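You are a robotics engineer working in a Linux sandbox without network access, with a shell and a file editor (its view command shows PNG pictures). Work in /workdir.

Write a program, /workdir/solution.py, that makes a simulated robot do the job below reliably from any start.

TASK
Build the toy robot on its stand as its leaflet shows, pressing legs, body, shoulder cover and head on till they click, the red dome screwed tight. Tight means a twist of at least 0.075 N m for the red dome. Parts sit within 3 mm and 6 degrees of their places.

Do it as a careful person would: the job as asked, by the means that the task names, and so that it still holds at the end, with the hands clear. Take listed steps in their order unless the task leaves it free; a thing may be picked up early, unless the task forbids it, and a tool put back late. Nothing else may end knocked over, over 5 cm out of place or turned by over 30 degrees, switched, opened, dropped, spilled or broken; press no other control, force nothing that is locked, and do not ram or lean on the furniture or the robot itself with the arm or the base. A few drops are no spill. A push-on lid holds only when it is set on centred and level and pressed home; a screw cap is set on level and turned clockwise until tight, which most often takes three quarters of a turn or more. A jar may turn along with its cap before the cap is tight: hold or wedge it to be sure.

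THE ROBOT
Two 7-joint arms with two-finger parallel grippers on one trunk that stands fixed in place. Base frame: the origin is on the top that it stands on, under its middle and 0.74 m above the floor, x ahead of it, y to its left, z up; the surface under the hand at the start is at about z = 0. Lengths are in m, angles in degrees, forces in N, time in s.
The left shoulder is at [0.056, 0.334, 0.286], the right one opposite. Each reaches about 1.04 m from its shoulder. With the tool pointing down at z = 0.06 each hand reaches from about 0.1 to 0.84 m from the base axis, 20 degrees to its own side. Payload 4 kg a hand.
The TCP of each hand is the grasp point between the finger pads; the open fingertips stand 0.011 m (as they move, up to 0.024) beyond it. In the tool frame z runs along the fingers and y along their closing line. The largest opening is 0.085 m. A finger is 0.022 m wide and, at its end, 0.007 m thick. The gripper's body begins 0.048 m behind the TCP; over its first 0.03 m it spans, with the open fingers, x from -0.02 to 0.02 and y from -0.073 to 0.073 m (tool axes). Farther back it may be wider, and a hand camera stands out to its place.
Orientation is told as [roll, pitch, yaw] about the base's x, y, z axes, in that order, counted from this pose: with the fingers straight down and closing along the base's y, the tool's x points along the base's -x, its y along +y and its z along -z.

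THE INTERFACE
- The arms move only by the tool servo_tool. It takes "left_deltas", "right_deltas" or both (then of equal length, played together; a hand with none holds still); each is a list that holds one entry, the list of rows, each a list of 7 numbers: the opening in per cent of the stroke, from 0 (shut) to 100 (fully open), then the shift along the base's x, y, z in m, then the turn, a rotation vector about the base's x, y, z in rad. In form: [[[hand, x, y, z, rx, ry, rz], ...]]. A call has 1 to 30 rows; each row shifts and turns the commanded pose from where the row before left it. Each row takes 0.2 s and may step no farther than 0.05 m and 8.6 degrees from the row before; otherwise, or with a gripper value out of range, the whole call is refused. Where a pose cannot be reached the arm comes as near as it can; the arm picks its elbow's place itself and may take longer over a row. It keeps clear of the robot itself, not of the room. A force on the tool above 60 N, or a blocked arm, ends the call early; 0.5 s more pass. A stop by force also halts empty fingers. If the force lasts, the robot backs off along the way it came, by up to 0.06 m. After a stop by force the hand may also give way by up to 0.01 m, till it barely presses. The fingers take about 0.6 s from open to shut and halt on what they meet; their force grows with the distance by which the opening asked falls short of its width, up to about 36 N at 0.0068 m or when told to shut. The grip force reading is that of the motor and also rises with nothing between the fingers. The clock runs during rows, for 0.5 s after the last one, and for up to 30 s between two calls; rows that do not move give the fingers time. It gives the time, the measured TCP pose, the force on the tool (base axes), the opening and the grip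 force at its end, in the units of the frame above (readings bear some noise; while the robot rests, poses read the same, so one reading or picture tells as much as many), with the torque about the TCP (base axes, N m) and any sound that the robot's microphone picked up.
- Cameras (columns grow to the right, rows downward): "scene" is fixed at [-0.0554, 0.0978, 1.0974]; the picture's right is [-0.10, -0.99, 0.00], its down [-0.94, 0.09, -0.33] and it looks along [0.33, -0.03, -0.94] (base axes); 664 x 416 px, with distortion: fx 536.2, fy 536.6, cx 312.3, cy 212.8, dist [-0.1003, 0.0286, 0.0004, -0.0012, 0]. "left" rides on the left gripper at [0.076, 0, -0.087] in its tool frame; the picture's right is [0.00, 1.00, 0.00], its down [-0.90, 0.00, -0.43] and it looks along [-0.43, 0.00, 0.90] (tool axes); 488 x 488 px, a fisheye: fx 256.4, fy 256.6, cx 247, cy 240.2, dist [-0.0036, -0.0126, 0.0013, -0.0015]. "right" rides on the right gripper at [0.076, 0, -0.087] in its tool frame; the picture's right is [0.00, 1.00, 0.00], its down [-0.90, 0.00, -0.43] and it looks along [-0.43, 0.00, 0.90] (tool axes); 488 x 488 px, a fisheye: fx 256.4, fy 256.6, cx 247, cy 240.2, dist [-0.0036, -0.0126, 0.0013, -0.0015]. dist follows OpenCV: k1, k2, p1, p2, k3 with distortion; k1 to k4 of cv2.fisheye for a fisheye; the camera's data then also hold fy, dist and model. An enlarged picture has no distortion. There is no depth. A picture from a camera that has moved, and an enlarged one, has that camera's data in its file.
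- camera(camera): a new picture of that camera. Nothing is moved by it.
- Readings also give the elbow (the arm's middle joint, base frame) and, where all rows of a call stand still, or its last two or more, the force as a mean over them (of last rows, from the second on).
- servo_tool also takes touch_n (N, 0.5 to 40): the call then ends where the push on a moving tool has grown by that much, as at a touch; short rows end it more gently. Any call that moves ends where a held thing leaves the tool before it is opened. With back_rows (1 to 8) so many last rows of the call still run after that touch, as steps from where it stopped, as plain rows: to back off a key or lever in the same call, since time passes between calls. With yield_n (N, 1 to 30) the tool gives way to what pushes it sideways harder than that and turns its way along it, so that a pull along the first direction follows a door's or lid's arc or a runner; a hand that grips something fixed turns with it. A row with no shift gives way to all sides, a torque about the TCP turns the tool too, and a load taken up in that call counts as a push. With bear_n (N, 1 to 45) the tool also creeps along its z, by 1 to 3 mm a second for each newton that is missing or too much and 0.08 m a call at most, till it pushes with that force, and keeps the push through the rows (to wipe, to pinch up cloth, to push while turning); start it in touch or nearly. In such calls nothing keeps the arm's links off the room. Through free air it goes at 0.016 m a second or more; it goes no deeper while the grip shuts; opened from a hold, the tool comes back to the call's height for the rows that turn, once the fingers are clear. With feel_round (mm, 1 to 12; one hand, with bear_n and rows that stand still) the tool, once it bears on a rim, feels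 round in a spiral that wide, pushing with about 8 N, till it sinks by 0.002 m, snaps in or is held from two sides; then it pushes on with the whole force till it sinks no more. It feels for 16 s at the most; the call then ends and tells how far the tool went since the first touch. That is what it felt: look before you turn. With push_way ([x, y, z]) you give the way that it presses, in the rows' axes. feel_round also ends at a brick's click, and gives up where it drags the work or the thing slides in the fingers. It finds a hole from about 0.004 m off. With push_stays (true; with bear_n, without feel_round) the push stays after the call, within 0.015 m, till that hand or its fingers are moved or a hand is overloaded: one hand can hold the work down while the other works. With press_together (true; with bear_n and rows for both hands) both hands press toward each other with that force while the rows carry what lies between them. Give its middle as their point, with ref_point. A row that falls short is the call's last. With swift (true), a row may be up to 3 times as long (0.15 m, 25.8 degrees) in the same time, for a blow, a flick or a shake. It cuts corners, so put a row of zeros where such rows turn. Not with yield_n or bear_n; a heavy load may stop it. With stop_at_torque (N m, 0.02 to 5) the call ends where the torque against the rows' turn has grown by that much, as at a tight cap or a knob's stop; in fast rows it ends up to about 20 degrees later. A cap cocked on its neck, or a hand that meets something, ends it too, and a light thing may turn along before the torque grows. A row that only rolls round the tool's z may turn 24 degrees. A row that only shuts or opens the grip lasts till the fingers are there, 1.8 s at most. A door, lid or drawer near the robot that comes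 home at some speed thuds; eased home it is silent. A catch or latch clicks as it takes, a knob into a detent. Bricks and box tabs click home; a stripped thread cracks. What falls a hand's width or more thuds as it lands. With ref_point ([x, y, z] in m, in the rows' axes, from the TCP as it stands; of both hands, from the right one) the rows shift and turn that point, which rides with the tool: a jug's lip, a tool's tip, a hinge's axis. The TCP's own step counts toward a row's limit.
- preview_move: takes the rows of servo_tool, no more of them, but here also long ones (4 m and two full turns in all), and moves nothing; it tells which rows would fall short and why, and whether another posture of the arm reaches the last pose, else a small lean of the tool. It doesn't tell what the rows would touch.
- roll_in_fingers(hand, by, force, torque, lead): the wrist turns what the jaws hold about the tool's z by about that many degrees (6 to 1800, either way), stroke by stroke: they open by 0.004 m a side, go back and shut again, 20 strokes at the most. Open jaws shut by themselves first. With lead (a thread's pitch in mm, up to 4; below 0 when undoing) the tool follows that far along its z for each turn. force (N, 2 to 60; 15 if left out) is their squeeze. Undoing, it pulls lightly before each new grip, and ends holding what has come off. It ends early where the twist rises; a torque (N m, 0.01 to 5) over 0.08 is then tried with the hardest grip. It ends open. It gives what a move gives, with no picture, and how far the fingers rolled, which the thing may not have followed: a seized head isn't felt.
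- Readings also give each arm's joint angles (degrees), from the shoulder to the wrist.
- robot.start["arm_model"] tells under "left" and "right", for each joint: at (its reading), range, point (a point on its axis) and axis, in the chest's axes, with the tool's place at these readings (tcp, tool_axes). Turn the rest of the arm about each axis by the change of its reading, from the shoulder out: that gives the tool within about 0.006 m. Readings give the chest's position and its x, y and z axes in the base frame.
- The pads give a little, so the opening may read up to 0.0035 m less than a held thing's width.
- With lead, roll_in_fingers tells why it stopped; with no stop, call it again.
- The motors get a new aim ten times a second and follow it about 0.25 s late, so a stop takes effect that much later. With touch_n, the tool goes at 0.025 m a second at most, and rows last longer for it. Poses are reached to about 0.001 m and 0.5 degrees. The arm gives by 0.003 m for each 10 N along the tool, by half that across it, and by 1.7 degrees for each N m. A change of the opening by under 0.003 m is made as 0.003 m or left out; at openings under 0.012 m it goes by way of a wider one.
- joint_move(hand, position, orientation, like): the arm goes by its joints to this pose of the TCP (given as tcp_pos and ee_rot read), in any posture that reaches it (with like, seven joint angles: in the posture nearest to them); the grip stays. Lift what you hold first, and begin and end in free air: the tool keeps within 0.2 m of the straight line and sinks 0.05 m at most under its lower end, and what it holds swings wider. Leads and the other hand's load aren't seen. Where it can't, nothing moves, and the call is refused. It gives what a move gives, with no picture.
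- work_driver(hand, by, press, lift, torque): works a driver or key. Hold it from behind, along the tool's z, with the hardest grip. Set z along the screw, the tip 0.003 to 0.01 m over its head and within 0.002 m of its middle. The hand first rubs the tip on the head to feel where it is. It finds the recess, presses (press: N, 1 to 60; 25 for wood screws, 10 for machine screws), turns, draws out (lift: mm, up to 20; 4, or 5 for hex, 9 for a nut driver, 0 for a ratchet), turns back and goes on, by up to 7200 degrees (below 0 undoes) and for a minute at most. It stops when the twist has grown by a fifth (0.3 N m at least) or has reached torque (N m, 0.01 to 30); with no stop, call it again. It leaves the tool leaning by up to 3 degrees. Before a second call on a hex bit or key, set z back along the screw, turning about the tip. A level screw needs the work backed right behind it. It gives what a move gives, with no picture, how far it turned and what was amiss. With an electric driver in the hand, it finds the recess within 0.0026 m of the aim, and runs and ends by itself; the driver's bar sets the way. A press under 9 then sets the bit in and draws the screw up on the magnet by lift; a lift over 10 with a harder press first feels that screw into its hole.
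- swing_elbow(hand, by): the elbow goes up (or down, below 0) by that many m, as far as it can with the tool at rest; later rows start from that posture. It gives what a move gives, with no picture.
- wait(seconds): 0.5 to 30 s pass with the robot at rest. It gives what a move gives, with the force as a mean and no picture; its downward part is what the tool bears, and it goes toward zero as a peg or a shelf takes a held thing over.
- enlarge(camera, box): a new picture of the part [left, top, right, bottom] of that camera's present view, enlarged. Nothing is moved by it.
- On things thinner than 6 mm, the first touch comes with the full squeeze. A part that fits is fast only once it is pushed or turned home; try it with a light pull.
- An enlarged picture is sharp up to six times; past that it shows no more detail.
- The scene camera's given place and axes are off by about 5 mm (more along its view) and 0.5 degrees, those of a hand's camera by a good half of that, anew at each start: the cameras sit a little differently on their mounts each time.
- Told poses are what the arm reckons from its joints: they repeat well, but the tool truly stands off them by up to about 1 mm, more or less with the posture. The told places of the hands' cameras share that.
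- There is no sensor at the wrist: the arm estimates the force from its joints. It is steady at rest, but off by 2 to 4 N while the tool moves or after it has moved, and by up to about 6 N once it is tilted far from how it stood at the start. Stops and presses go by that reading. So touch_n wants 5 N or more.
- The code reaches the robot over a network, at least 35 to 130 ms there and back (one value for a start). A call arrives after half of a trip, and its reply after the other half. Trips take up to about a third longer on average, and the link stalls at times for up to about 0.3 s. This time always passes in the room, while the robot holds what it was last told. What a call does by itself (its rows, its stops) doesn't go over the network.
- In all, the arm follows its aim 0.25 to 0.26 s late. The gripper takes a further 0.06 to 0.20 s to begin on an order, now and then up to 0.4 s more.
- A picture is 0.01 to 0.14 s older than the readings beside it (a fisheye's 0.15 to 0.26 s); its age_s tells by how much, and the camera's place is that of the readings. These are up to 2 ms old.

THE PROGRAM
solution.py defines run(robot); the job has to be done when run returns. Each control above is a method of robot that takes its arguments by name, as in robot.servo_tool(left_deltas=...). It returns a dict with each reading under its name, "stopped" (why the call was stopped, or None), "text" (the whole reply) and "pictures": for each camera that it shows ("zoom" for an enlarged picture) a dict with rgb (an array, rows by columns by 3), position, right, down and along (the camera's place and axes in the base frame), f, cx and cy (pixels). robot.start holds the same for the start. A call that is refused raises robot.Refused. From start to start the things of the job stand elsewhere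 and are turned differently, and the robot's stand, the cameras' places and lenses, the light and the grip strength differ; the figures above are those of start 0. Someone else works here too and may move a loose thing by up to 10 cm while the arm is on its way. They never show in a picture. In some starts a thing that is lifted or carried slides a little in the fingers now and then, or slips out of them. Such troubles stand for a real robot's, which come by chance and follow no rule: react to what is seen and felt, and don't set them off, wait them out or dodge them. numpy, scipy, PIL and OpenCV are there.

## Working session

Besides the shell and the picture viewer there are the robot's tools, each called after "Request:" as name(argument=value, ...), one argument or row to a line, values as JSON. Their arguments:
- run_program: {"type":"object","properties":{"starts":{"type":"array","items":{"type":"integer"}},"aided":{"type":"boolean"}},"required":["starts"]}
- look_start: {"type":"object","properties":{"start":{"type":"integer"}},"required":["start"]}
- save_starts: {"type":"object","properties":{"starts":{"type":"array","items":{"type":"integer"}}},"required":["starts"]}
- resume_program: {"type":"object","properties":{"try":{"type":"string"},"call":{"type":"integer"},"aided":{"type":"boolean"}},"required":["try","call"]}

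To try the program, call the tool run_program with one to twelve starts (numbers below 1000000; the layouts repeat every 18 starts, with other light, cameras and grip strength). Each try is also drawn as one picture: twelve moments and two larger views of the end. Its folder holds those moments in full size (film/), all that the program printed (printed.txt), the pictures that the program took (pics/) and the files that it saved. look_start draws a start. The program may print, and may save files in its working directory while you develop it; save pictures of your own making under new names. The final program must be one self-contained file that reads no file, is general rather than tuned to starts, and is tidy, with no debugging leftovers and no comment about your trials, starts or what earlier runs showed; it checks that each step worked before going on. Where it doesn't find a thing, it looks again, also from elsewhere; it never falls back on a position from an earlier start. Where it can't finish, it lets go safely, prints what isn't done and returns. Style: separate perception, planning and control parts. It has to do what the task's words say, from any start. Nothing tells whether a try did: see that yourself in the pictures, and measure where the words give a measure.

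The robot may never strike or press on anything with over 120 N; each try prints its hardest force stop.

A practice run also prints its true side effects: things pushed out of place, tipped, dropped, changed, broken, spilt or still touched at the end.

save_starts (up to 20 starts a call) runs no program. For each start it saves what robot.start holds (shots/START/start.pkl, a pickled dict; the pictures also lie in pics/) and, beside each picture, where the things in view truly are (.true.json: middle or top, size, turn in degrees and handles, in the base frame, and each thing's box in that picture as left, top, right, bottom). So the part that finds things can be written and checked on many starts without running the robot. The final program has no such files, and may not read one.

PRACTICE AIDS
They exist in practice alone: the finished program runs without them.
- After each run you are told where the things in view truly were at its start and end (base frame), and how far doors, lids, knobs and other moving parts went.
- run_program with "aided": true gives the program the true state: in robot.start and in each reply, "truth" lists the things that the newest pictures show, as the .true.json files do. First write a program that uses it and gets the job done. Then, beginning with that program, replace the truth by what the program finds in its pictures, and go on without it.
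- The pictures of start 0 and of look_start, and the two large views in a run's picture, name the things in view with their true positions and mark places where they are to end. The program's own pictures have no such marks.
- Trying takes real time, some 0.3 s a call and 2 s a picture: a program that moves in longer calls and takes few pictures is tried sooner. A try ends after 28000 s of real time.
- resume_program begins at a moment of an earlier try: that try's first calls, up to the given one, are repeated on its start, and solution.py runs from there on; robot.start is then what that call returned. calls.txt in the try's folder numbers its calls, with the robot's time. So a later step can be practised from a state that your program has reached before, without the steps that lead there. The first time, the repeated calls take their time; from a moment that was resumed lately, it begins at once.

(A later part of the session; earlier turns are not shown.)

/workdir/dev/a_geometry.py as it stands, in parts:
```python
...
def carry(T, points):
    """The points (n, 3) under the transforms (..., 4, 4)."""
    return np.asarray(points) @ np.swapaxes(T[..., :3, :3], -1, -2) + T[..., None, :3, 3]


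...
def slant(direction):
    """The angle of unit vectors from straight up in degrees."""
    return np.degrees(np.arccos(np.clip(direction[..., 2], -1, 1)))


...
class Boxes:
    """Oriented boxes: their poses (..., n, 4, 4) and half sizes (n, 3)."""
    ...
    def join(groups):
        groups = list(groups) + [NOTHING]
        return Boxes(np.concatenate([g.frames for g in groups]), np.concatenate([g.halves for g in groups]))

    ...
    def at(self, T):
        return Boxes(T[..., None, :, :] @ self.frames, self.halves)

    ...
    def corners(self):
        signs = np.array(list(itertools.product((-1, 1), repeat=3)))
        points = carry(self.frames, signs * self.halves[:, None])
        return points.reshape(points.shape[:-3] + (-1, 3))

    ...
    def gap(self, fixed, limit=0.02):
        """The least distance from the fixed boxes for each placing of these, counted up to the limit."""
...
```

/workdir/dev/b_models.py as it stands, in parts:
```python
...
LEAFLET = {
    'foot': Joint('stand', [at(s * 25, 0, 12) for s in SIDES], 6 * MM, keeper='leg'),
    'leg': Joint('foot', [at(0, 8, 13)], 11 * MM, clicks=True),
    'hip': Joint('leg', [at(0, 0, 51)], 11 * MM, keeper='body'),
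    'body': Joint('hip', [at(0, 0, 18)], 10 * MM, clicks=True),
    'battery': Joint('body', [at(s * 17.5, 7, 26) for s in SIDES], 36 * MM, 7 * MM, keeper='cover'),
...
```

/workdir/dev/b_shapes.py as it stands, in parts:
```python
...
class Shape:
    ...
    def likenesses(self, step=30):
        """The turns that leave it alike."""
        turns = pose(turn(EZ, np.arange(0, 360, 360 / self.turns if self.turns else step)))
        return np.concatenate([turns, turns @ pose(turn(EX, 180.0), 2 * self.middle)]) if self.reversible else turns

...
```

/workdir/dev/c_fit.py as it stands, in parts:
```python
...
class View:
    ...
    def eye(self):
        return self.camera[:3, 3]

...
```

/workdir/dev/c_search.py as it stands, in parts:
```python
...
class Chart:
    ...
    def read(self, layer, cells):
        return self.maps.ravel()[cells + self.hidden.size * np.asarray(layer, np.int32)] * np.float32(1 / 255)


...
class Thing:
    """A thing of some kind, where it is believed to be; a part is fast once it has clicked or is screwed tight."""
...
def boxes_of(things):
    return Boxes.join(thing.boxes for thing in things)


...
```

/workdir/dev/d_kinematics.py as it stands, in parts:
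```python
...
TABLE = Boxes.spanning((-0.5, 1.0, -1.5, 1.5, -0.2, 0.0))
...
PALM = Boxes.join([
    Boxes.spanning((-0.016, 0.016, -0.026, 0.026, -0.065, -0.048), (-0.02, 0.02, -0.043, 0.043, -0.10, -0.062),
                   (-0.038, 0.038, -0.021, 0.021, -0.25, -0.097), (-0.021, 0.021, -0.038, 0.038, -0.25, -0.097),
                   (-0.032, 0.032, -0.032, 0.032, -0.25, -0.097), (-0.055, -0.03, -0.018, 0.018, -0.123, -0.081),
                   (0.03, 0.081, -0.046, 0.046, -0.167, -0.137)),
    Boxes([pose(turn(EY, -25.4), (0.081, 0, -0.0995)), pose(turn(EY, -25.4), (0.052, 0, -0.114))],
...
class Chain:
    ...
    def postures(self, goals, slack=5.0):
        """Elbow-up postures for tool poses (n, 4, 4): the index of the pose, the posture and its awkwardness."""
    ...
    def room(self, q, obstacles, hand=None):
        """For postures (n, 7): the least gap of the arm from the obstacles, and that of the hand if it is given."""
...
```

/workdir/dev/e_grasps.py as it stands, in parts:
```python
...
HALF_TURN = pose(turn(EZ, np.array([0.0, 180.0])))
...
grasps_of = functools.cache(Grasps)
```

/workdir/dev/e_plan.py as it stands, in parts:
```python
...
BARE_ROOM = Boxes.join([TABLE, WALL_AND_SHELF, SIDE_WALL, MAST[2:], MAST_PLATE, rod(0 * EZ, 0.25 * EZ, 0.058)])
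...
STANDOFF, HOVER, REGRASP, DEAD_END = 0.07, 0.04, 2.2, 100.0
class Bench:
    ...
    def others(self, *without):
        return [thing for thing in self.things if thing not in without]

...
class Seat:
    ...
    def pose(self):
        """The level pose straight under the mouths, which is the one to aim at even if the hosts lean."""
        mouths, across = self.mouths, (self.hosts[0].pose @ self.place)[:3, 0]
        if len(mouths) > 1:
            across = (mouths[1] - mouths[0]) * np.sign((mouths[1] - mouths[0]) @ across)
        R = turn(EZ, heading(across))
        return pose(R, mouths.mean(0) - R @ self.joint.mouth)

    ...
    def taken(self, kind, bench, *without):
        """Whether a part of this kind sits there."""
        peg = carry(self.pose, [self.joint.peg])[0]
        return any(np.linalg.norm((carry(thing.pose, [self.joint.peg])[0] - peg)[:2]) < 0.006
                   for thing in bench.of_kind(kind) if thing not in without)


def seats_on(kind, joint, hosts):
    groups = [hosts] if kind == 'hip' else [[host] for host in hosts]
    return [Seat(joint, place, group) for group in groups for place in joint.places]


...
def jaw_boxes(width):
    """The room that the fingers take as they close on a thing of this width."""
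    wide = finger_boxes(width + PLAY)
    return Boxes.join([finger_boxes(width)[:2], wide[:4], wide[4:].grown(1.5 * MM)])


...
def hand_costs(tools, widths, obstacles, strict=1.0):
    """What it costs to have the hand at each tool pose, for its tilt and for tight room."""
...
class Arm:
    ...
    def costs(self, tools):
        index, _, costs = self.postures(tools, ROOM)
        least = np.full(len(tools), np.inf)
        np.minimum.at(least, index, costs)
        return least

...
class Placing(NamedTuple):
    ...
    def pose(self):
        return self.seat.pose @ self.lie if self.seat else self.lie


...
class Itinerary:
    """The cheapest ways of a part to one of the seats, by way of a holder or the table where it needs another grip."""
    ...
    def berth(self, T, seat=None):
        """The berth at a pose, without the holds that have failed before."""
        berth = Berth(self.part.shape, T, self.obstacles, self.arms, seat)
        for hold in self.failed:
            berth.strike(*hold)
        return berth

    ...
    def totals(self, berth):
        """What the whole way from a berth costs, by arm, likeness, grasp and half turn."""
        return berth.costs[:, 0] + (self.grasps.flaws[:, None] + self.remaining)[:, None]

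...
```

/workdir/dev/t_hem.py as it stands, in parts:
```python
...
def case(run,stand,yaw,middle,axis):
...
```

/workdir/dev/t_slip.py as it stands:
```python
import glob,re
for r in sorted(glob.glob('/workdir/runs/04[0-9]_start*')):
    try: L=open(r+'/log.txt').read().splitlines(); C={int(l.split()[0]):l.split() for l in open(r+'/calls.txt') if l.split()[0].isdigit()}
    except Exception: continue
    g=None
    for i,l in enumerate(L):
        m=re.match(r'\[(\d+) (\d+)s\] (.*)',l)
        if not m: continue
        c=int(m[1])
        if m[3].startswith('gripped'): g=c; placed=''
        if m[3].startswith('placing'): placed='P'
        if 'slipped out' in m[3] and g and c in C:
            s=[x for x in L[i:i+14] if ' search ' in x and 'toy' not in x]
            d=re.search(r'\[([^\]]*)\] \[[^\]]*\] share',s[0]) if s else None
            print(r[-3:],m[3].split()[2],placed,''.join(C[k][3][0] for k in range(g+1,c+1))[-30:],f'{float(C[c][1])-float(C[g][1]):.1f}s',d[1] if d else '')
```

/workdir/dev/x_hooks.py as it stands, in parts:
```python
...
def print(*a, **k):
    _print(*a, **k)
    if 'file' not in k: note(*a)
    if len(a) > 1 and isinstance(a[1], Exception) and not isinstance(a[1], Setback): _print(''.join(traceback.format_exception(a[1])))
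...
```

```bash
cd /workdir/dev; cat t_hem.py t_hem3.py t_drop.py; sed -n '1,/^class Chain/p' d_kinematics.py
```

```text
exec(open('/workdir/dev/t_drop.py').read().split("if __na"+"me__")[0])
np.set_printoptions(precision=1,suppress=True,linewidth=200)
def case(run,stand,yaw,middle,axis):
    ns=sorted(int(f.split('_')[-1][:-4]) for f in glob.glob(rundir(run)+'/state_*.pkl'))
    for n in ns[::-1]:
        b,fi,s=state(run,n)
        if len(fi['antenna'])==1: break
    st=fi['stand'][0]; print('was',st.middle*1000,heading(st.pose[:3,0]))
    M=pose(turn(EZ,yaw),np.r_[stand,0])@inverse(pose(turn(EZ,heading(st.pose[:3,0])),st.middle*(1-EZ)))
    for v in fi.values():
        for t in v: t.pose=M@t.pose
    part=[t for t in b.of_kind('antenna') if t not in fi['antenna']][0]
    R=align(EZ,unit(axis)); part.pose=pose(R,np.array(middle)-R@part.shape.middle)
    return b,fi,part
def solve(b,fi,part,rounds=5):
    kind=part.kind; joint=LEAFLET[kind]; msg=''; t0=time.time()
    seats=[x for x in seats_on(kind,joint,fi[joint.host]) if not x.taken(kind,b,part)]
    b.room=BARE_ROOM
    for k in range(rounds):
        it=Itinerary(b,arms,part,seats,REGRASP); pick=it.pick(part.pose,dict(PARKING),'left')
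        if pick: return msg+f'ok tilt {slant(-(pick.pose@pick.hold)[:3,2]):.0f} {time.time()-t0:.0f}s'
        push=shove_for(it,dict(PARKING),[])
        if not push: return msg+f'FAIL ({len(promising_slides(it))} slides) {time.time()-t0:.0f}s'
        msg+=f'shove{np.linalg.norm(push.way)*1000:.0f}@{slant(-push.tool[:3,2]):.0f} '; part.pose=shifted(part.pose,push.way-0.004*unit(push.way))
    return msg+'FAIL'
if __name__=='__main__':
    if sys.argv[1]=='a':
      for sg in (1,-1):
        a=np.radians(-72); b,fi,part=case('048_start251',(0.226,0.021),96.0,(0.131,0.038,0.0055),(sg*np.cos(a),sg*np.sin(a),0.05)); print(269,solve(b,fi,part),part.middle*1000,flush=True)
    else:
      for T in pickle.load(open('/tmp/p264.pkl','rb')):
        b,fi,part=case('048_start246',(0.362,0.55),-152.0,(0.29,0.57,0.012),(1,0,0)); part.pose=T; print(264,part.hull[:,2].min()*1000,solve(b,fi,part),part.middle*1000,flush=True)
      for n in sorted(int(f.split('_')[-1][:-4]) for f in glob.glob(rundir('048_start252')+'/state_*.pkl')):
        b,fi,s=state('048_start252',n)
        if len(fi['battery'])==1: break
      print(fi['stand'][0].middle); part=[t for t in b.of_kind('battery') if t not in fi['battery']][0]; a=np.radians(-13); R=align(EZ,np.array([np.cos(a),np.sin(a),0])); part.pose=pose(R,np.array([0.041,0.058,0.007])-R@part.shape.middle)
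      print(270,solve(b,fi,part),part.middle*1000)
exec(open('/workdir/dev/t_hem.py').read().split("if __na"+"me__=='__main__':\n    if sys")[0])
if sys.argv[1]=='a': a=np.radians(-72); sg=1; b,fi,part=case('048_start251',(0.226,0.021),96.0,(0.131,0.038,0.0055),(sg*np.cos(a),sg*np.sin(a),0.05))
else: b,fi,part=case('048_start246',(0.362,0.55),-152.0,(0.29,0.57,0.012),(1,0,0)); part.pose=pickle.load(open('/tmp/p264.pkl','rb'))[0]
b.room=BARE_ROOM; ob=b.obstacles(part)
for bearing in range(0,360,20):
    T=pushing_tools(part,bearing,ob); u=turn(EZ,float(bearing))@EX; row=[]
    for L in (0.024,0.064):
        ok=T[np.isfinite(hand_costs(shifted(T,L*u),0.0,ob))] if len(T) else T
        row+=[len(ok)]
        for arm in arms:
            c=arm.costs(ok) if len(ok) else np.zeros(0); f=ok[np.argsort(c)[:np.isfinite(c).sum()]]
            row+=[f"{len(arm.chain.postures(ok)[0]) if len(ok) else 0}/{len(f)}/{sum(arm.entrance(t,[-STANDOFF*t[:3,2],L*u],hand_boxes(0.0),ob,PARKING[arm.side]) is not None for t in f[:6])}"]
    tr=part.shape.boxes.at(shifted(part.pose,np.linspace(0,1,7)[:,None]*0.06*u+0.003*EZ)).gap(ob,0.001)
    print(bearing,len(T),row,f'track {tr.min()*1000:.1f}',flush=True)
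exec(open('/workdir/dev/dv.py').read().split("if __na"+"me__")[0])
def note(*a): pass
def sample(seed,runs):
    rng=np.random.default_rng(seed)
    while True:
        r=rng.choice(runs); n=int(rng.choice([f.split('_')[-1][:-4] for f in sorted(glob.glob(rundir(r)+'/state_*.pkl'))]))
        b,fi,s=state(r,n); und=[k for k in LEAFLET if len(fi[k])<COUNTS[k]]
        if not und: continue
        kind=und[0]; part=[t for t in b.of_kind(kind) if t not in fi[kind]][0]; st=fi['stand'][0]
        rests,m=(np.array(c) for c in zip(*part.shape.rests)); odds=np.minimum(m,45)**1.5*((rests[:,2,2]>-0.99)|bool(part.shape.turns)|(kind=='collar'))
        for _ in range(200):
            c=st.middle if rng.random()<0.5 else part.middle+rng.random()*(st.middle-part.middle)
            p=np.r_[c[:2]+rng.normal(size=2)*0.08,0]
            T=pose(turn(EZ,rng.uniform(0,360)),p)@grounded(part.shape,rests[rng.choice(len(rests),p=odds/odds.sum())])
            fl=Boxes.join([plates_of(b.things),st.boxes[:1]]); h=top_heights(carry(T,part.shape.hull),fl); hc=top_heights(carry(T,[part.shape.weight]),fl)[0]
            if hc<h.max() or not 0.0<p[0]<0.55: continue
            T=shifted(T,hc*EZ)
            if part.shape.boxes.at(shifted(T,0.001*EZ)).gap(Boxes.join([boxes_of(b.others(part)),b.clutter,MAST,arms[0].chain.column,arms[1].chain.column]),0.01)<0: continue
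            part.pose=T; return r,n,b,fi,part
if __name__=='__main__':
    runs=[f'035_start{k}' for k in (3,32,35,5,6,8)]
    seeds=range(int(sys.argv[1]),int(sys.argv[2])) if len(sys.argv)==3 else map(int,sys.argv[1].split(','))
    for seed in seeds:
        r,n,b,fi,part=sample(seed,runs); kind=part.kind; joint=LEAFLET[kind]; t0=time.time(); msg=''; p0=part.middle
        seats=[x for x in seats_on(kind,joint,fi[joint.host]) if not x.taken(kind,b,part)]
        for k in range(5):
            it=Itinerary(b,arms,part,seats,REGRASP); pick=it.pick(part.pose,dict(PARKING),'left')
            if pick: msg+='ok'; break
            push=shove_for(it,dict(PARKING),[])
            if not push: msg+='FAIL'; break
            msg+=f'shove{np.linalg.norm(push.way)*1000:.0f} '; part.pose=shifted(part.pose,push.way-0.004*unit(push.way))
        else: msg+='FAIL'
        print(seed,r[4:],n,kind,p0.round(3),'rel stand',((p0-fi['stand'][0].middle)@fi['stand'][0].pose[:3,:3]).round(3),f'tilt {slant(part.pose[:3,2]):.0f}',msg,f'{time.time()-t0:.0f}s',flush=True)


# ======================================================================================================================
# Planning: the robot's own shape, its postures and its ways
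# ======================================================================================================================

STROKE, PAD_LENGTH, ARM_GAP = 0.085, 0.0375, 0.025
CAMERA_PLACE = np.array([0.076, 0.0, -0.087])
CAMERA_AXES = unit([[0, 1, 0], [-0.903, 0, -0.43], [-0.43, 0, 0.903]]).T
TABLE = Boxes.spanning((-0.5, 1.0, -1.5, 1.5, -0.2, 0.0))
WALL_AND_SHELF = Boxes.spanning((0.68, 1.0, -1.5, 1.5, 0.0, 1.2), (0.41, 1.0, -1.5, 1.5, 0.725, 1.2))
SIDE_WALL = Boxes.spanning((-1.0, 1.0, -1.5, -0.67, 0.0, 1.2))
MAST = Boxes.spanning((-0.08, 0.09, -0.065, 0.065, 0.0, 0.14), (-0.5, 0.03, -0.09, 0.09, 0.0, 0.3),
                      (-0.5, -0.03, -0.14, 0.14, 0.0, 1.0))
MAST_PLATE = Boxes.spanning((-0.13, 0.076, -0.032, 0.032, 0.06, 0.128))


def tip_reach(width):
    """How far the fingertips stand beyond the TCP at this opening."""
    return np.sqrt(0.0575 ** 2 - (width / 2 - 0.0057) ** 2) - 0.0331


def finger_boxes(width):
    """Pads, finger backs and links at this opening, in the tool frame."""
    def link(a, b, half_x, side):
        a, b = np.array([0, side * a[0], a[1]]), np.array([0, side * b[0], b[1]])
        return Boxes([pose(align(EZ, b - a), (a + b) / 2)], [(half_x, 0.0065, np.linalg.norm(b - a) / 2 + 0.006)])

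    y, tip = width / 2, tip_reach(width)
    swing = np.radians(np.interp(width, (0.0, 0.025, STROKE), (38.0, 23.0, -12.0)))
    driver = (0.0306 + 0.0325 * np.cos(swing), -0.0845 + 0.0325 * np.sin(swing))
    groups = [Boxes.spanning(*[(-0.011, 0.011, s * y, s * (y + 0.007), tip - PAD_LENGTH, tip) for s in (-1, 1)])]
    for s in (-1, 1):
        groups += [Boxes.spanning((-0.011, 0.011, s * (y + 0.006), s * (y + 0.013), tip - 0.040, tip - 0.0055),
                                  (-0.015, 0.015, s * (y + 0.002), s * (y + 0.030), tip - 0.054, tip - 0.038)),
                   link((0.0132, -0.0775), (y + 0.0075, tip - 0.0445), 0.0195, s),
                   link(driver, (y + 0.0255, tip - 0.051), 0.014, s)]
    return Boxes.join(groups)


PALM = Boxes.join([
    Boxes.spanning((-0.016, 0.016, -0.026, 0.026, -0.065, -0.048), (-0.02, 0.02, -0.043, 0.043, -0.10, -0.062),
                   (-0.038, 0.038, -0.021, 0.021, -0.25, -0.097), (-0.021, 0.021, -0.038, 0.038, -0.25, -0.097),
                   (-0.032, 0.032, -0.032, 0.032, -0.25, -0.097), (-0.055, -0.03, -0.018, 0.018, -0.123, -0.081),
                   (0.03, 0.081, -0.046, 0.046, -0.167, -0.137)),
    Boxes([pose(turn(EY, -25.4), (0.081, 0, -0.0995)), pose(turn(EY, -25.4), (0.052, 0, -0.114))],
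          [(0.015, 0.016, 0.014), (0.022, 0.012, 0.006)])])


def hand_boxes(*widths):
    """The whole hand with its fingers at each of these openings."""
    return Boxes.join([finger_boxes(w) for w in widths] + [PALM])


def rod(a, b, radius):
    """An eight-sided rod from a to b."""
    frames = pose(align(EZ, b - a) @ turn(EZ, np.arange(0.0, 180, 45)), (a + b) / 2)
    return Boxes(frames, [(radius, 0.414 * radius, np.linalg.norm(b - a) / 2 + 0.85 * radius)] * 4)


class Chain:
```

```bash
cd /workdir/runs; ls 051_start272 | head; for s in 264 265 266 267 269 270 271 272; do echo == $s; cat 051_start$s/printed.txt | head -20 | cut -c1-150; done; head -5 051_start272/calls.txt | cut -c1-250; grep -n -i "left the\|slip" 051_start272/calls.txt | head
```

```text
calls.txt
film
film.png
pics
printed.txt
solution.py
== 264
Setback: the foot slipped out of the fingers
Setback: the hip slipped out of the fingers
Setback: the body slid in the fingers
Setback: the body slid in the fingers
Setback: the cover slipped out of the fingers
Setback: the cover slid in the fingers
Setback: the antenna slipped out of the fingers
Setback: no antenna was found that can be gripped
Setback: no antenna was found that can be gripped
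Setback: the fingers did not get a proper hold of the antenna
Setback: the fingers did not get a proper hold of the antenna
Setback: no antenna was found that can be gripped
Setback: no antenna was found that can be gripped
Given up: the antenna could not be fitted
Not done: antenna
== 265
== 266
Setback: the arm slid in the fingers
Setback: the arm slid in the fingers
== 267
Setback: the leg slipped out of the fingers
Setback: the arm slipped out of the fingers
== 269
Setback: the leg slipped out of the fingers
Setback: the cover slipped out of the fingers
Setback: the antenna slipped out of the fingers
Setback: no antenna was found that can be gripped
Setback: no antenna was found that can be gripped
Setback: no antenna was found that can be gripped
Setback: no antenna was found that can be gripped
Given up: the antenna could not be fitted
Not done: antenna
== 270
Setback: the foot slipped out of the fingers
Setback: the body slipped out of the fingers
Setback: the body slid in the fingers
Setback: the battery slipped out of the fingers
Setback: no battery was found that can be gripped
Setback: no battery was found that can be gripped
Setback: no battery was found that can be gripped
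Setback: no battery was found that can be gripped
Given up: the battery could not be fitted
Not done: battery, panel, cover, arm, collar, head, dome, antenna
== 271
Setback: the cover slipped out of the fingers
Setback: the antenna slipped out of the fingers
Setback: no antenna was found that can be gripped
== 272
Setback: the foot slipped out of the fingers
Setback: the body slid in the fingers
Setback: the panel slipped out of the fingers
Setback: no panel was found that can be gripped
Setback: no panel was found that can be gripped
Setback: no panel was found that can be gripped
Setback: no panel was found that can be gripped
Given up: the panel could not be fitted
Not done: panel, cover, arm, collar, head, dome, antenna
1 1.4 s joint_move
2 2.6 s joint_move
3 3.7 s wait
4 3.8 s enlarge
5 3.8 s enlarge
```

```bash
cd /workdir/dev; python3 t_slip.py | head -80
```

```text
201 arm  wesj 7.9s -133.09  -26.23  -19.03
211 arm  wesj 10.0s -22.5    5.07 -25.96
214 arm P wesweswessssswesweswesweswesss 78.5s  11.24  -4.67 -21.4 
216 arm  wes 2.5s -1.53  1.03 11.83
217 battery  wesj 5.4s -69.05  23.21   5.81
217 antenna  wesj 7.6s -27.4   58.35 -22.19
221 body  wesjj 9.7s -108.56   37.41  -15.91
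223 foot  wes 3.0s 1.78 0.24 9.82
233 foot P sswessssswesweswesssssweswesws 44.1s 
233 arm  wes 3.3s  0.89 -1.72  8.43
234 battery P ssswesweswesssssweswesweswessj 192.0s -5.88 -4.39 -1.58
235 hip  wes 2.5s -0.41  1.21  9.32
238 arm  wesj 5.5s  7.51 41.88 -4.64
239 arm  wes 3.1s -0.48  0.54 18.15
239 head P wesjjwessjj 24.0s  57.98 -12.65   4.94
239 dome  wesjssssjssssjjj 32.8s  0.55  0.3  -8.22
240 panel  wesjj 8.4s 47.09 72.81  1.77
246 arm  wes 3.0s  -5.22 -16.43   3.77
252 arm  wes 2.6s  0.15  1.76 -1.  
254 arm  wesjj 8.5s  1.54 -5.08 -0.51
254 arm  wes 3.3s  4.85 10.43 -1.29
254 dome  wesj 10.1s 156.99 -50.95   2.15
255 battery  wesj 6.8s -1.52  5.22  7.89
255 arm  wesjj 6.1s  9.31 28.66 -4.78
255 arm  wesj 5.1s -21.72  12.72  -1.19
255 arm  wesj 9.5s -37.42 -16.61 -37.17
255 antenna  wesj 4.8s   6.52  13.47 -12.53
255 antenna  wes 3.3s  -3.25 -15.86   7.1 
256 arm  wes 3.8s 32.01 -3.75 -4.46
261 panel P wesjwess 10.0s 
263 body  weeees 3.1s 6.47 6.43 0.65
```

```bash
cd /workdir/dev; sed -n '/^class Chain/,/^class Router/p' d_kinematics.py; cat e_grasps.py | head -90; cat t_hem2.py
```

```text
class Chain:
    """The kinematics of one arm; joint angles are in radians."""

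    SWIVELS = np.radians([0, -15, 15, -30, 30, -50, 50, -75, 75])
    LINKS = ((1, 3, 9, 0.052), (3, 5, 8, 0.047), (5, 6, 4, 0.043))

    def __init__(self, model, chest):
        T, points, axes = pose(p=chest), [], []
        for point, axis, reading in zip(np.array(model['point']), unit(model['axis']), model['at']):
            points.append(carry(T, [point])[0])
            axes.append(T[:3, :3] @ axis)
            T = T @ pose(turn(axis, -reading), point - turn(axis, -reading) @ point)
        self.points, self.axes = np.array(points), np.array(axes)
        self.tool = T @ pose(Rotation.from_matrix(np.array(model['tool_axes']).T).as_matrix(), model['tcp'])
        self.low, self.high = np.radians(model['range']).T
        self.low[3] = np.radians(20.0)
        self.signs = np.sign(self.axes[:, 1] + self.axes[:, 2])
        self.shoulder = np.r_[self.points[0, :2], self.points[1, 2]]
        self.column = rod(self.shoulder * (1 - EZ), self.shoulder, 0.052)
        self.radii = np.concatenate([np.full(count, radius) for _, _, count, radius in self.LINKS])

    def forward(self, q):
        """The joints' points and axes and the tool's pose for postures (n, 7)."""
        R, p = np.tile(np.eye(3), (len(q), 1, 1)), np.zeros((len(q), 3))
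        points, axes = np.empty((len(q), 7, 3)), np.empty((len(q), 7, 3))
        for k, (point, axis) in enumerate(zip(self.points, self.axes)):
            points[:, k], axes[:, k] = R @ point + p, R @ axis
            K = np.cross(np.eye(3), axis)
            R = R @ (np.eye(3) + np.sin(q[:, k, None, None]) * K + (1 - np.cos(q[:, k, None, None])) * (K @ K))
            p = points[:, k] - R @ point
        return points, axes, pose(R, p) @ self.tool

    def solve(self, goals, q, steps=4):
        """Moves the postures as little as it can onto the tool poses; also tells which got there."""
        q = q.copy()
        for step in range(steps + 1):
            points, axes, T = self.forward(q)
            E = goals[..., :3, :3] @ T[:, :3, :3].transpose(0, 2, 1)
            spin = np.stack([E[:, 2, 1] - E[:, 1, 2], E[:, 0, 2] - E[:, 2, 0], E[:, 1, 0] - E[:, 0, 1]], 1) / 2
            error = np.c_[goals[..., :3, 3] - T[:, :3, 3], 0.3 * spin]
            if step < steps:
                J = np.concatenate([np.cross(axes, T[:, None, :3, 3] - points), 0.3 * axes], 2)
                q += (J @ np.linalg.solve(J.transpose(0, 2, 1) @ J + 1e-5 * np.eye(6), error[..., None]))[..., 0]
        return q, (np.linalg.norm(error, axis=1) < 0.001) & (angle(E) < 5)

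    def slack(self, q):
        """How far the postures are from the nearest joint limit, in degrees."""
        return np.degrees(np.minimum(q - self.low, self.high - q).min(-1))

    def postures(self, goals, slack=5.0):
        """Elbow-up postures for tool poses (n, 4, 4): the index of the pose, the posture and its awkwardness."""
        def euler(M):
            bend = np.arccos(np.clip(M[..., 2, 2], -1, 1))
            first, last = np.arctan2(M[..., 1, 2], M[..., 0, 2]), np.arctan2(M[..., 2, 1], -M[..., 2, 0])
            return np.stack([first, bend, last], -1), np.stack([first + np.pi, -bend, last + np.pi], -1)

        upper, lower = self.points[3, 2] - self.points[1, 2], self.points[5, 2] - self.points[3, 2]
        reach = goals[:, :3, 3] - goals[:, :3, 2] * (self.tool[2, 3] - self.points[5, 2]) - self.shoulder
        span = np.maximum(np.linalg.norm(reach, axis=1), 1e-6)
        elbow = np.arccos(np.clip((span ** 2 - upper ** 2 - lower ** 2) / (2 * upper * lower), -1, 1))
        lift = np.arccos(np.clip((span ** 2 + upper ** 2 - lower ** 2) / (2 * upper * span), -1, 1))
        along = unit(reach)
        y = (rot(along[:, None] * self.SWIVELS[:, None]) @ unit(np.cross(EZ, along))[:, None, :, None])[..., 0]
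        z = (rot(-y * lift[:, None, None]) @ along[:, None, :, None])[..., 0]
        R_upper = np.stack([np.cross(y, z), y, z], -1)
        R_lower = R_upper @ rot(EY * elbow[:, None])[:, None]
        R_wrist = np.swapaxes(R_lower, -1, -2) @ (goals[:, :3, :3] @ self.tool[:3, :3].T)[:, None]
        bend = np.broadcast_to(elbow[:, None, None], y.shape[:2] + (1,))
        q = np.stack([np.concatenate([euler(R_upper)[0], bend, wrist], -1) for wrist in euler(R_wrist)], 2)
        q = (q * self.signs + np.pi) % (2 * np.pi) - np.pi
        index, swivel, branch = np.nonzero(self.slack(q) > slack)
        q, reached = self.solve(goals[index], q[index, swivel, branch], 3)
        keep = reached & (self.slack(q) > slack)
        awkward = (np.abs(self.SWIVELS[swivel]) + 0.06 * np.maximum(20 - self.slack(q), 0)
                   + ramp(np.degrees(q[:, 5]), 20, 0) + 0.5 * np.maximum(np.abs(q[:, 4]) - 1.5, 0))
        return index[keep], q[keep], awkward[keep]

    def follow(self, q, goals):
        """The postures along a row of near tool poses, or None where a joint would run out."""
        way = [q]
        for goal in goals:
            step, reached = self.solve(goal, way[-1][None], 3)
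            if not reached[0] or self.slack(step[0]) < min(2.5, self.slack(q) - 0.2):
                return None
            way.append(step[0])
        return np.array(way)

    def spheres(self, points):
        return np.concatenate([points[:, a, None] + np.linspace(0, 1, count)[:, None]
                               * (points[:, b] - points[:, a])[:, None] for a, b, count, _ in self.LINKS], 1)

    def boxes(self, q):
        """The arm in this posture as an obstacle for the other arm, with the gap that the robot keeps between them."""
        points, _, tool = self.forward(q[None])
        links = [rod(points[0, a], points[0, b], 0.047 + ARM_GAP) for a, b, _, _ in self.LINKS]
        return Boxes.join(links + [rod(self.shoulder * (1 - EZ), self.shoulder, 0.047 + ARM_GAP),
                                   hand_boxes(STROKE).grown(ARM_GAP).at(tool[0])])

    def room(self, q, obstacles, hand=None):
        """For postures (n, 7): the least gap of the arm from the obstacles, and that of the hand if it is given."""
        points, _, tools = self.forward(q)
        spheres = self.spheres(points)
        tall = obstacles[obstacles.highest() > min(spheres[..., 2].min(initial=1.0) - 0.1, 0.5)]
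        gaps = (tall.clearance(spheres.reshape(-1, 3)).reshape(spheres.shape[:2]) - self.radii).min(-1) - 0.005
        gaps = np.minimum(gaps, (self.column.distances(spheres[:, 10:])[..., 0] - self.radii[10:]).min(-1) - 0.01)
        wrist = carry(tools, [(0, 0, -0.04), (0, 0, -0.11), (0.07, 0, -0.1), (0.05, 0, -0.15), (0, 0, -0.18)])
        fold = np.linalg.norm(wrist[:, :, None] - spheres[:, None, :9], axis=-1).min((1, 2)) - 0.115
        gaps = np.minimum(gaps, fold)
        if hand is not None:
            gaps = np.minimum(gaps, hand.at(tools).gap(Boxes.join([obstacles, self.column.grown(0.01)]), 0.04))
        return gaps


class Router:


# ======================================================================================================================
# Planning: grasps, and the places where a part can be taken or left with them
# ======================================================================================================================

PLAY = 0.008
HALF_TURN = pose(turn(EZ, np.array([0.0, 180.0])))


class Grasps:
    """The ways to hold a shape: tool poses in its frame, in groups of one orientation, and how poor each hold is."""

    def __init__(self, shape):
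        rows, eye = [], np.eye(3)
        spans = {0: (181, 0, 1), 4: (181, 0, 90)}.get(shape.turns, (360, 360, 360))
        ways = [(axis, degrees) for axis, span in enumerate(spans) for degrees in np.arange(0.0, span, 15)]
        for group, (axis, degrees) in enumerate(ways):
            z = turn(eye[axis], degrees) @ eye[axis - 1]
            holds = self.holds(shape, axis, np.array([np.cross(eye[axis], z), eye[axis], z]).T)
            rows += [(group, *hold) for hold in self.thinned(shape, holds)]
        self.groups, self.tools, self.widths, self.centres, self.spreads, self.flaws = map(np.array, zip(*rows))

    @staticmethod
    def thinned(shape, holds):
        """The best of the holds that are not too near each other and in which only the pads touch the shape."""
        clear = np.zeros(len(holds), bool)
        tools, widths = np.array([hold[0] for hold in holds]), np.array([hold[1] for hold in holds])
        for width in np.unique(widths):
            hand = Boxes.join([finger_boxes(width + 0.004), PALM])
            clear[widths == width] = hand.at(tools[widths == width]).gap(shape.boxes, 0.002) > 0.0009
        kept, pitch = [], np.array([2.0, 1.0, 1.0]) * max(shape.size / 30, 1.9 * MM)
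        for k in np.argsort([hold[-1] for hold in holds]):
            if clear[k]:
                kept.append(holds[k])
                clear &= (np.abs((tools[:, :3, 3] - tools[k, :3, 3]) @ tools[k, :3, :3]) > pitch).any(1)
        return kept

    @staticmethod
    def faces(shape, axis, points):
        """How far the shape reaches to either side along an axis, on the lines through the points."""
        sides = np.full((2,) + points.shape[:-1], -1.0)
        for piece in (piece for piece in shape.pieces if piece.face is None):
            offset = np.abs(points - piece.centre) * (1 - np.eye(3)[axis])
            reach = np.where((offset <= piece.half).all(-1), piece.half[axis], -1.0)
            if piece.circular and axis < 2:
                reach = reach * np.sqrt(np.maximum(1 - (offset[..., 1 - axis] / piece.half[0]) ** 2, 0.3))
            if piece.bevel > 3 * MM:
                beyond = np.maximum(points[..., 2] - piece.centre[2] - piece.half[2] + piece.bevel, 0)
                reach = reach - piece.bevel + np.sqrt(np.maximum(piece.bevel ** 2 - beyond ** 2, 0))
            sides = np.maximum(sides, [reach - piece.centre[axis], reach + piece.centre[axis]])
        return sides

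    def holds(self, shape, axis, R):
        """Rows of: the tool's pose, the width, the middle and spread of the faces that the pads press, and the flaw."""
        outline, middle = shape.hull @ R, (shape.weight @ R)[0]
        count = int(np.abs(outline[:, 0] - middle).max() / (3 * MM)) + 2
        xs = middle + MM * np.arange(-3 * count - 13, 3 * count + 14)
        zs = np.arange(outline[:, 2].min() - 36 * MM, min(outline[:, 2].max(), outline[:, 2].min() + 0.05) + 0.008, MM)
        grid = np.stack(np.meshgrid(xs, zs, indexing='ij'), -1)
        windows = np.lib.stride_tricks.sliding_window_view
        sides = windows(self.faces(shape, axis, grid @ R[:, ::2].T), (27, 40), (1, 2))[:, ::3, ::2]
        tips = grid[13:-13:3, 37:-2:2]
        reach = sides.max((3, 4))
        pressed = (sides[..., 4:-4, 12:-4] > np.maximum(reach, -0.5)[..., None, None] - 0.6 * MM).all(0)
        offsets = MM * np.stack(np.meshgrid(np.arange(-9, 10), np.arange(-25, -1), indexing='ij'), -1).reshape(-1, 2)
        rows = []
        for i, j in zip(*np.nonzero((pressed.sum((2, 3)) > 14) & (reach.sum(0) < STROKE - PLAY - MM))):
            patch = offsets[pressed[i, j].ravel()]
            (across, back), width = patch.mean(0), round(reach[:, i, j].sum(), 4)
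            narrow, broad = np.sqrt(np.abs(np.linalg.eigvalsh(np.cov(patch.T))))
            tip = R @ (tips[i, j, 0], (reach[1, i, j] - reach[0, i, j]) / 2, tips[i, j, 1])
            centre, spread = tip + R @ (across, 0, back), np.hypot(narrow, broad) + MM
            flaw = (0.008 / spread + 0.001 / (narrow + MM) + np.linalg.norm(centre - shape.weight) / 0.04
                    + (across / 0.006) ** 2 + (min(back + 0.014, 0) / 0.008) ** 2 + 3 * max(0.0055 + back, 0) / 0.003)
            rows.append((pose(R, tip - R[:, 2] * tip_reach(width)), width, centre, spread, flaw))
        return [row for row in rows if row[-1] < 7.0]


grasps_of = functools.cache(Grasps)
exec(open('/workdir/dev/t_hem.py').read().split("if __na"+"me__=='__main__':\n    for sg")[0])
a=np.radians(-72); sg=1; b,fi,part=case('048_start251',(0.226,0.021),96.0,(0.131,0.038,0.0055),(sg*np.cos(a),sg*np.sin(a),0.05))
seats=[x for x in seats_on('antenna',LEAFLET['antenna'],fi['head']) if not x.taken('antenna',b,part)]
it=Itinerary(b,arms,part,seats,REGRASP); g=it.grasps
tools=(part.pose@part.shape.likenesses())[:,None,None]@(g.tools[:,None]@HALF_TURN)
print(tools.shape)
for name,ob in (('all',it.obstacles),('no mast',Boxes.join([TABLE,boxes_of(b.others(part))])),('no toy',ROOM)):
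    hc=hand_costs(tools,g.widths[:,None],ob); ok=np.isfinite(hc); T=tools[ok]
    print(name,ok.sum(),[np.isfinite(a.costs(T[::max(1,len(T)//300)])).sum() for a in arms] if ok.any() else '')
    if name=='all' and ok.any():
        print(np.unique((T[:,:3,2]*10).round(),axis=0)[:40].tolist())
        for arm in arms:
            i,q,aw=arm.chain.postures(T[::max(1,len(T)//300)]); print(len(i),np.sort(aw)[:5],(np.sort(arm.chain.room(q,it.obstacles))[::-1][:8]*1000) if len(q) else '')
be=it.berth(part.pose); print(np.isfinite(be.costs).sum(),np.sort(it.totals(be).ravel())[:10])
```

```bash
cd /workdir/dev; cat > t_hem2.py <<'EOF'
exec(open('/workdir/dev/t_hem.py').read().split("if __na"+"me__=='__main__':\n    if sys")[0])
a=np.radians(-72); sg=1; b,fi,part=case('048_start251',(0.226,0.021),96.0,(0.131,0.038,0.0055),(sg*np.cos(a),sg*np.sin(a),0.05))
b.room=BARE_ROOM
seats=[x for x in seats_on('antenna',LEAFLET['antenna'],fi['head']) if not x.taken('antenna',b,part)]
it=Itinerary(b,arms,part,seats,REGRASP); g=it.grasps
toy=boxes_of([t for v in fi.values() for t in v]); c=toy.corners().reshape(-1,3)
for z in (0.02,0.06,0.1,0.15,0.2,0.3): k=c[c[:,2]<z]; print(z,k.min(0)*1000,k.max(0)*1000)
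tools=(part.pose@part.shape.likenesses())[:,None,None]@(g.tools[:,None]@HALF_TURN)
print(tools.shape)
for name,ob in (('all',it.obstacles),('no mast',Boxes.join([TABLE,boxes_of(b.others(part))])),('no toy',BARE_ROOM)):
    hc=hand_costs(tools,g.widths[:,None],ob); ok=np.isfinite(hc); T=tools[ok]
    print(name,ok.sum(),[np.isfinite(a.costs(T[::max(1,len(T)//300)])).sum() for a in arms] if ok.any() else '')
    if name=='all' and ok.any():
        print(np.unique((T[:,:3,2]*10).round(),axis=0)[:40].tolist())
        for arm in arms:
            i,q,aw=arm.chain.postures(T[::max(1,len(T)//300)]); print(len(i),np.sort(aw)[:5],(np.sort(arm.chain.room(q,it.obstacles))[::-1][:8]*1000) if len(q) else '')
be=it.berth(part.pose); print(np.isfinite(be.costs).sum(),np.sort(it.totals(be).ravel())[:10])
T=tools.reshape(-1,4,4); W=np.broadcast_to(g.widths[:,None],tools.shape[:-2]).ravel(); k=slant(-T[:,:3,2])<70; T=T[k]; W=W[k]
jg=np.array([jaw_boxes(w).at(t).gap(TABLE,0.005) for t,w in zip(T,W)]); T=T[jg>0.001]
pg=PALM.at(T).gap(toy,0.03); pm=PALM.at(T).gap(BARE_ROOM,0.03)
_,u=np.unique(np.c_[T[:,:3,2],T[:,:3,0]].round(1),axis=0,return_index=True)
for i in u: print((T[i,:3,2]*10).round(),(T[i,:3,0]*10).round(),f'toy {pg[i]*1000:.0f} room {pm[i]*1000:.0f}',[f'{a.costs(T[[i]])[0]:.1f}' for a in arms])
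EOF
python3 t_hem2.py 2>&1 | head -70
```

```text
was [227.2  21.6   9.4] 95.79670501531217
0.02 [163.4 -59.4  -0.2] [288.6 101.4  19. ]
0.06 [163.4 -59.4  -0.2] [288.6 101.4  58.4]
0.1 [163.4 -59.4  -0.2] [288.6 101.4  95. ]
0.15 [163.4 -59.4  -0.2] [288.6 101.4 146.1]
0.2 [163.4 -59.4  -0.2] [288.6 101.4 199. ]
0.3 [163.4 -59.4  -0.2] [288.6 101.4 266. ]
(12, 778, 2, 4, 4)
all 0 
no mast 2 [np.int64(0), np.int64(0)]
no toy 0 
0 [inf inf inf inf inf inf inf inf inf inf]
[  2.   0. -10.] [-3.  9. -0.] toy 29 room -20 ['inf', 'inf']
[  2.   0. -10.] [ 3. -9.  0.] toy 29 room -20 ['inf', 'inf']
```

View /workdir/runs/051_start269/film.png

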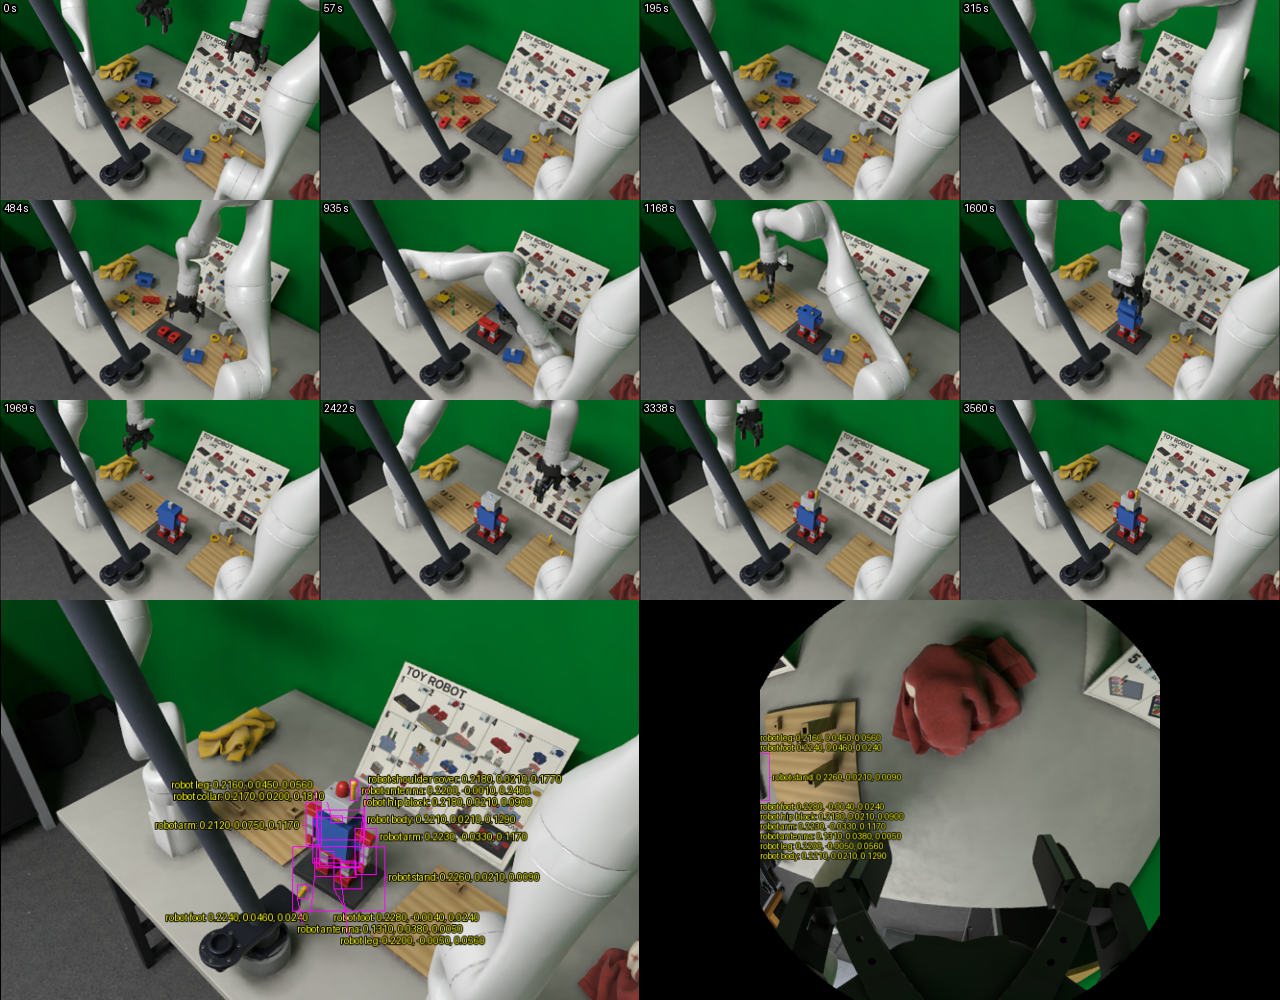

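```bash
cd /workdir/dev; grep -n -i -A6 "antenna" b_models.py | head -60; cat > t_tmp.py <<'EOF'
exec(open('/workdir/dev/t_drop.py').read().split("if __na"+"me__")[0])
np.set_printoptions(precision=1,suppress=True,linewidth=200)
for kind in ('antenna','battery','panel','collar','dome','arm'):
  shape=Thing(kind,np.eye(4)).shape; g=grasps_of(shape)
  for T,m in shape.rests:
    if m<9: continue
    tools=(T@shape.likenesses())[:,None,None]@(g.tools[:,None]@HALF_TURN)
    hc=hand_costs(tools,g.widths[:,None],TABLE); ok=np.isfinite(hc); U=tools[ok]
    print(kind,f'tilt {slant(T[:3,2]):.0f} z {carry(T,[shape.middle])[0,2]*1000:.1f} m {m:.0f}',ok.sum(),len(np.unique((U[:,:3,2]*5).round(),axis=0)), sorted(set(slant(-U[:,:3,2]).round().astype(int)//5*5)) if kind in ('antenna','battery') else '')
EOF
python3 t_tmp.py
```

```text
45:    'antenna': Shape(post(8, (12, 42), YELLOW), post(5, (0, 12), YELLOW), post(12, (42, 52), YELLOW, 3.5), step=1.5,
46-                     turns=0),
47-    'board': Shape(block(230, 260, (0, 9), WOOD, 0.3), step=4.0, turns=2),
48-    'slot board': Shape(block(230, 260, (0, 9), WOOD, 0.3), *holder(-75, 70, (18, 60), 26.5, (3.8, 45.4)),
49-                        *[p for y in (-100, -40) for p in holder(10, y, (28, 28), 23, (13.2, 13.2))],
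50-                        *[p for y in (55, 105) for p in holder(-5, y, (26, 26), 26, (15.2, 15.2), True)], step=4.0),
51-    'post board': Shape(block(230, 260, (0, 9), WOOD, 0.3), *holder(85, 70, (18, 18), 23), *holder(50, 0, (18, 18), 23),
--
59:COUNTS = {'body': 1, 'cover': 1, 'hip': 1, 'foot': 2, 'panel': 1, 'collar': 1, 'antenna': 2, 'head': 1, 'arm': 2,
60-          'dome': 1, 'battery': 2, 'leg': 2}
61-
62-
63-class Joint(NamedTuple):
64-    """Where parts of a kind sit on their host, how deep they enter it, how far they may slide home by themselves,
65-    how deep they must sink to count as entered, which way they keep aside from the host on their way down, and
--
104:    'antenna': Joint('head', [at(s * 21.7, 0, 28) for s in SIDES], 12 * MM),
105-}
106-HOLDERS = {
107-    'arm': Joint('post board', [at(x, -81.4 - s * 17, 17.4, s * 90.0) for x in (0, 80) for s in SIDES], 14 * MM,
108-                 **ARM_PEG),
109-    'panel': Joint('slot board', [at(-75 + s * 1.5, 70, 10, -s * 90.0) for s in SIDES], 16.5 * MM, 8 * MM),
110-}
--
112:           'antenna': {'post board': [at(85, 70, 11), at(50, 0, 11)]}}
antenna tilt 86 z 4.9 m 45 24 4 [np.int64(0), np.int64(10), np.int64(15), np.int64(30)]
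antenna tilt 180 z 26.0 m 18 5532 57 [np.int64(0), np.int64(15), np.int64(30), np.int64(45), np.int64(60), np.int64(75)]
battery tilt 90 z 7.0 m 45 208 9 [np.int64(0), np.int64(15), np.int64(30), np.int64(45), np.int64(60)]
battery tilt 0 z 25.0 m 16 9324 57 [np.int64(0), np.int64(15), np.int64(30), np.int64(45), np.int64(60), np.int64(75)]
panel tilt 90 z 16.6 m 11 1337 21 
panel tilt 90 z 9.0 m 19 722 17 
panel tilt 176 z 24.5 m 24 2063 21 
panel tilt 90 z 9.0 m 69 342 17 
panel tilt 90 z 16.6 m 11 1336 21 
collar tilt 90 z 18.0 m 16 3168 29 
collar tilt 0 z 5.0 m 74 816 57 
collar tilt 180 z 5.0 m 74 816 58 
dome tilt 90 z 11.0 m 10 467 13 
dome tilt 0 z 12.2 m 46 648 45 
dome tilt 180 z 12.2 m 37 3084 45 
arm tilt 88 z 16.0 m 37 569 20 
arm tilt 92 z 11.2 m 46 423 12 
arm tilt 180 z 45.0 m 17 1807 25 
arm tilt 92 z 11.2 m 46 419 12 
arm tilt 75 z 10.3 m 16 647 11 
```

```bash
cd /workdir/dev; cat zs.py; ls ../runs/051_start272/pics | wc -l; ls ../runs/051_start272/pics | head -5; cat ../runs/051_start272/pics/$(ls ../runs/051_start272/pics | grep json | sed -n 50p) | head -c 900; echo; tail -3 ../runs/051_start272/calls.txt
```

```text
"""zs.py RUN t0 t1 [cols size every]: the zoom pictures between two times"""
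import sys,glob,cv2,numpy as np,os
d=sorted(glob.glob(f'/workdir/runs/*{sys.argv[1]}'))[-1]; t0,t1=map(float,sys.argv[2:4]); cols,size,every=(list(map(int,sys.argv[4:]))+[8,210,1][len(sys.argv)-4:])
C=[l.split() for l in open(d+'/calls.txt') if l.split()[0].isdigit()]
E=[(int(c[0]),float(c[1])) for c in C if c[3]=='enlarge']
zs=sorted(glob.glob(d+'/pics/*zoom.png'),key=lambda p:int(os.path.basename(p).split('_')[0]))
print(len(E),len(zs)); ims=[]
for (n,t),p in [(e,p) for e,p in zip(E,zs) if t0<=e[1]<=t1][::every]:
    im=cv2.resize(cv2.imread(p),(size,size),interpolation=cv2.INTER_AREA); cv2.putText(im,f'{n} {t:.0f}s',(3,14),0,0.5,(0,255,255),1); ims.append(im)
while len(ims)%cols: ims.append(0*ims[0])
cv2.imwrite('/workdir/pics/m.png',np.vstack([np.hstack(ims[k:k+cols]) for k in range(0,len(ims),cols)]))
1356
000_left.json
000_left.png
000_right.json
000_right.png
000_scene.json
{"position": [0.4207, 0.3502, 0.3594], "right": [0.0036, -1.0, -0.0008], "down": [-0.9484, -0.0037, 0.3171], "along": [-0.3171, -0.0003, -0.9484], "f": 696.0, "cx": 14.0, "cy": 703.8, "age_s": 0.204}
1590 2347.1 s wait
1591 2347.1 s enlarge
1592 2355.2 s joint_move
```

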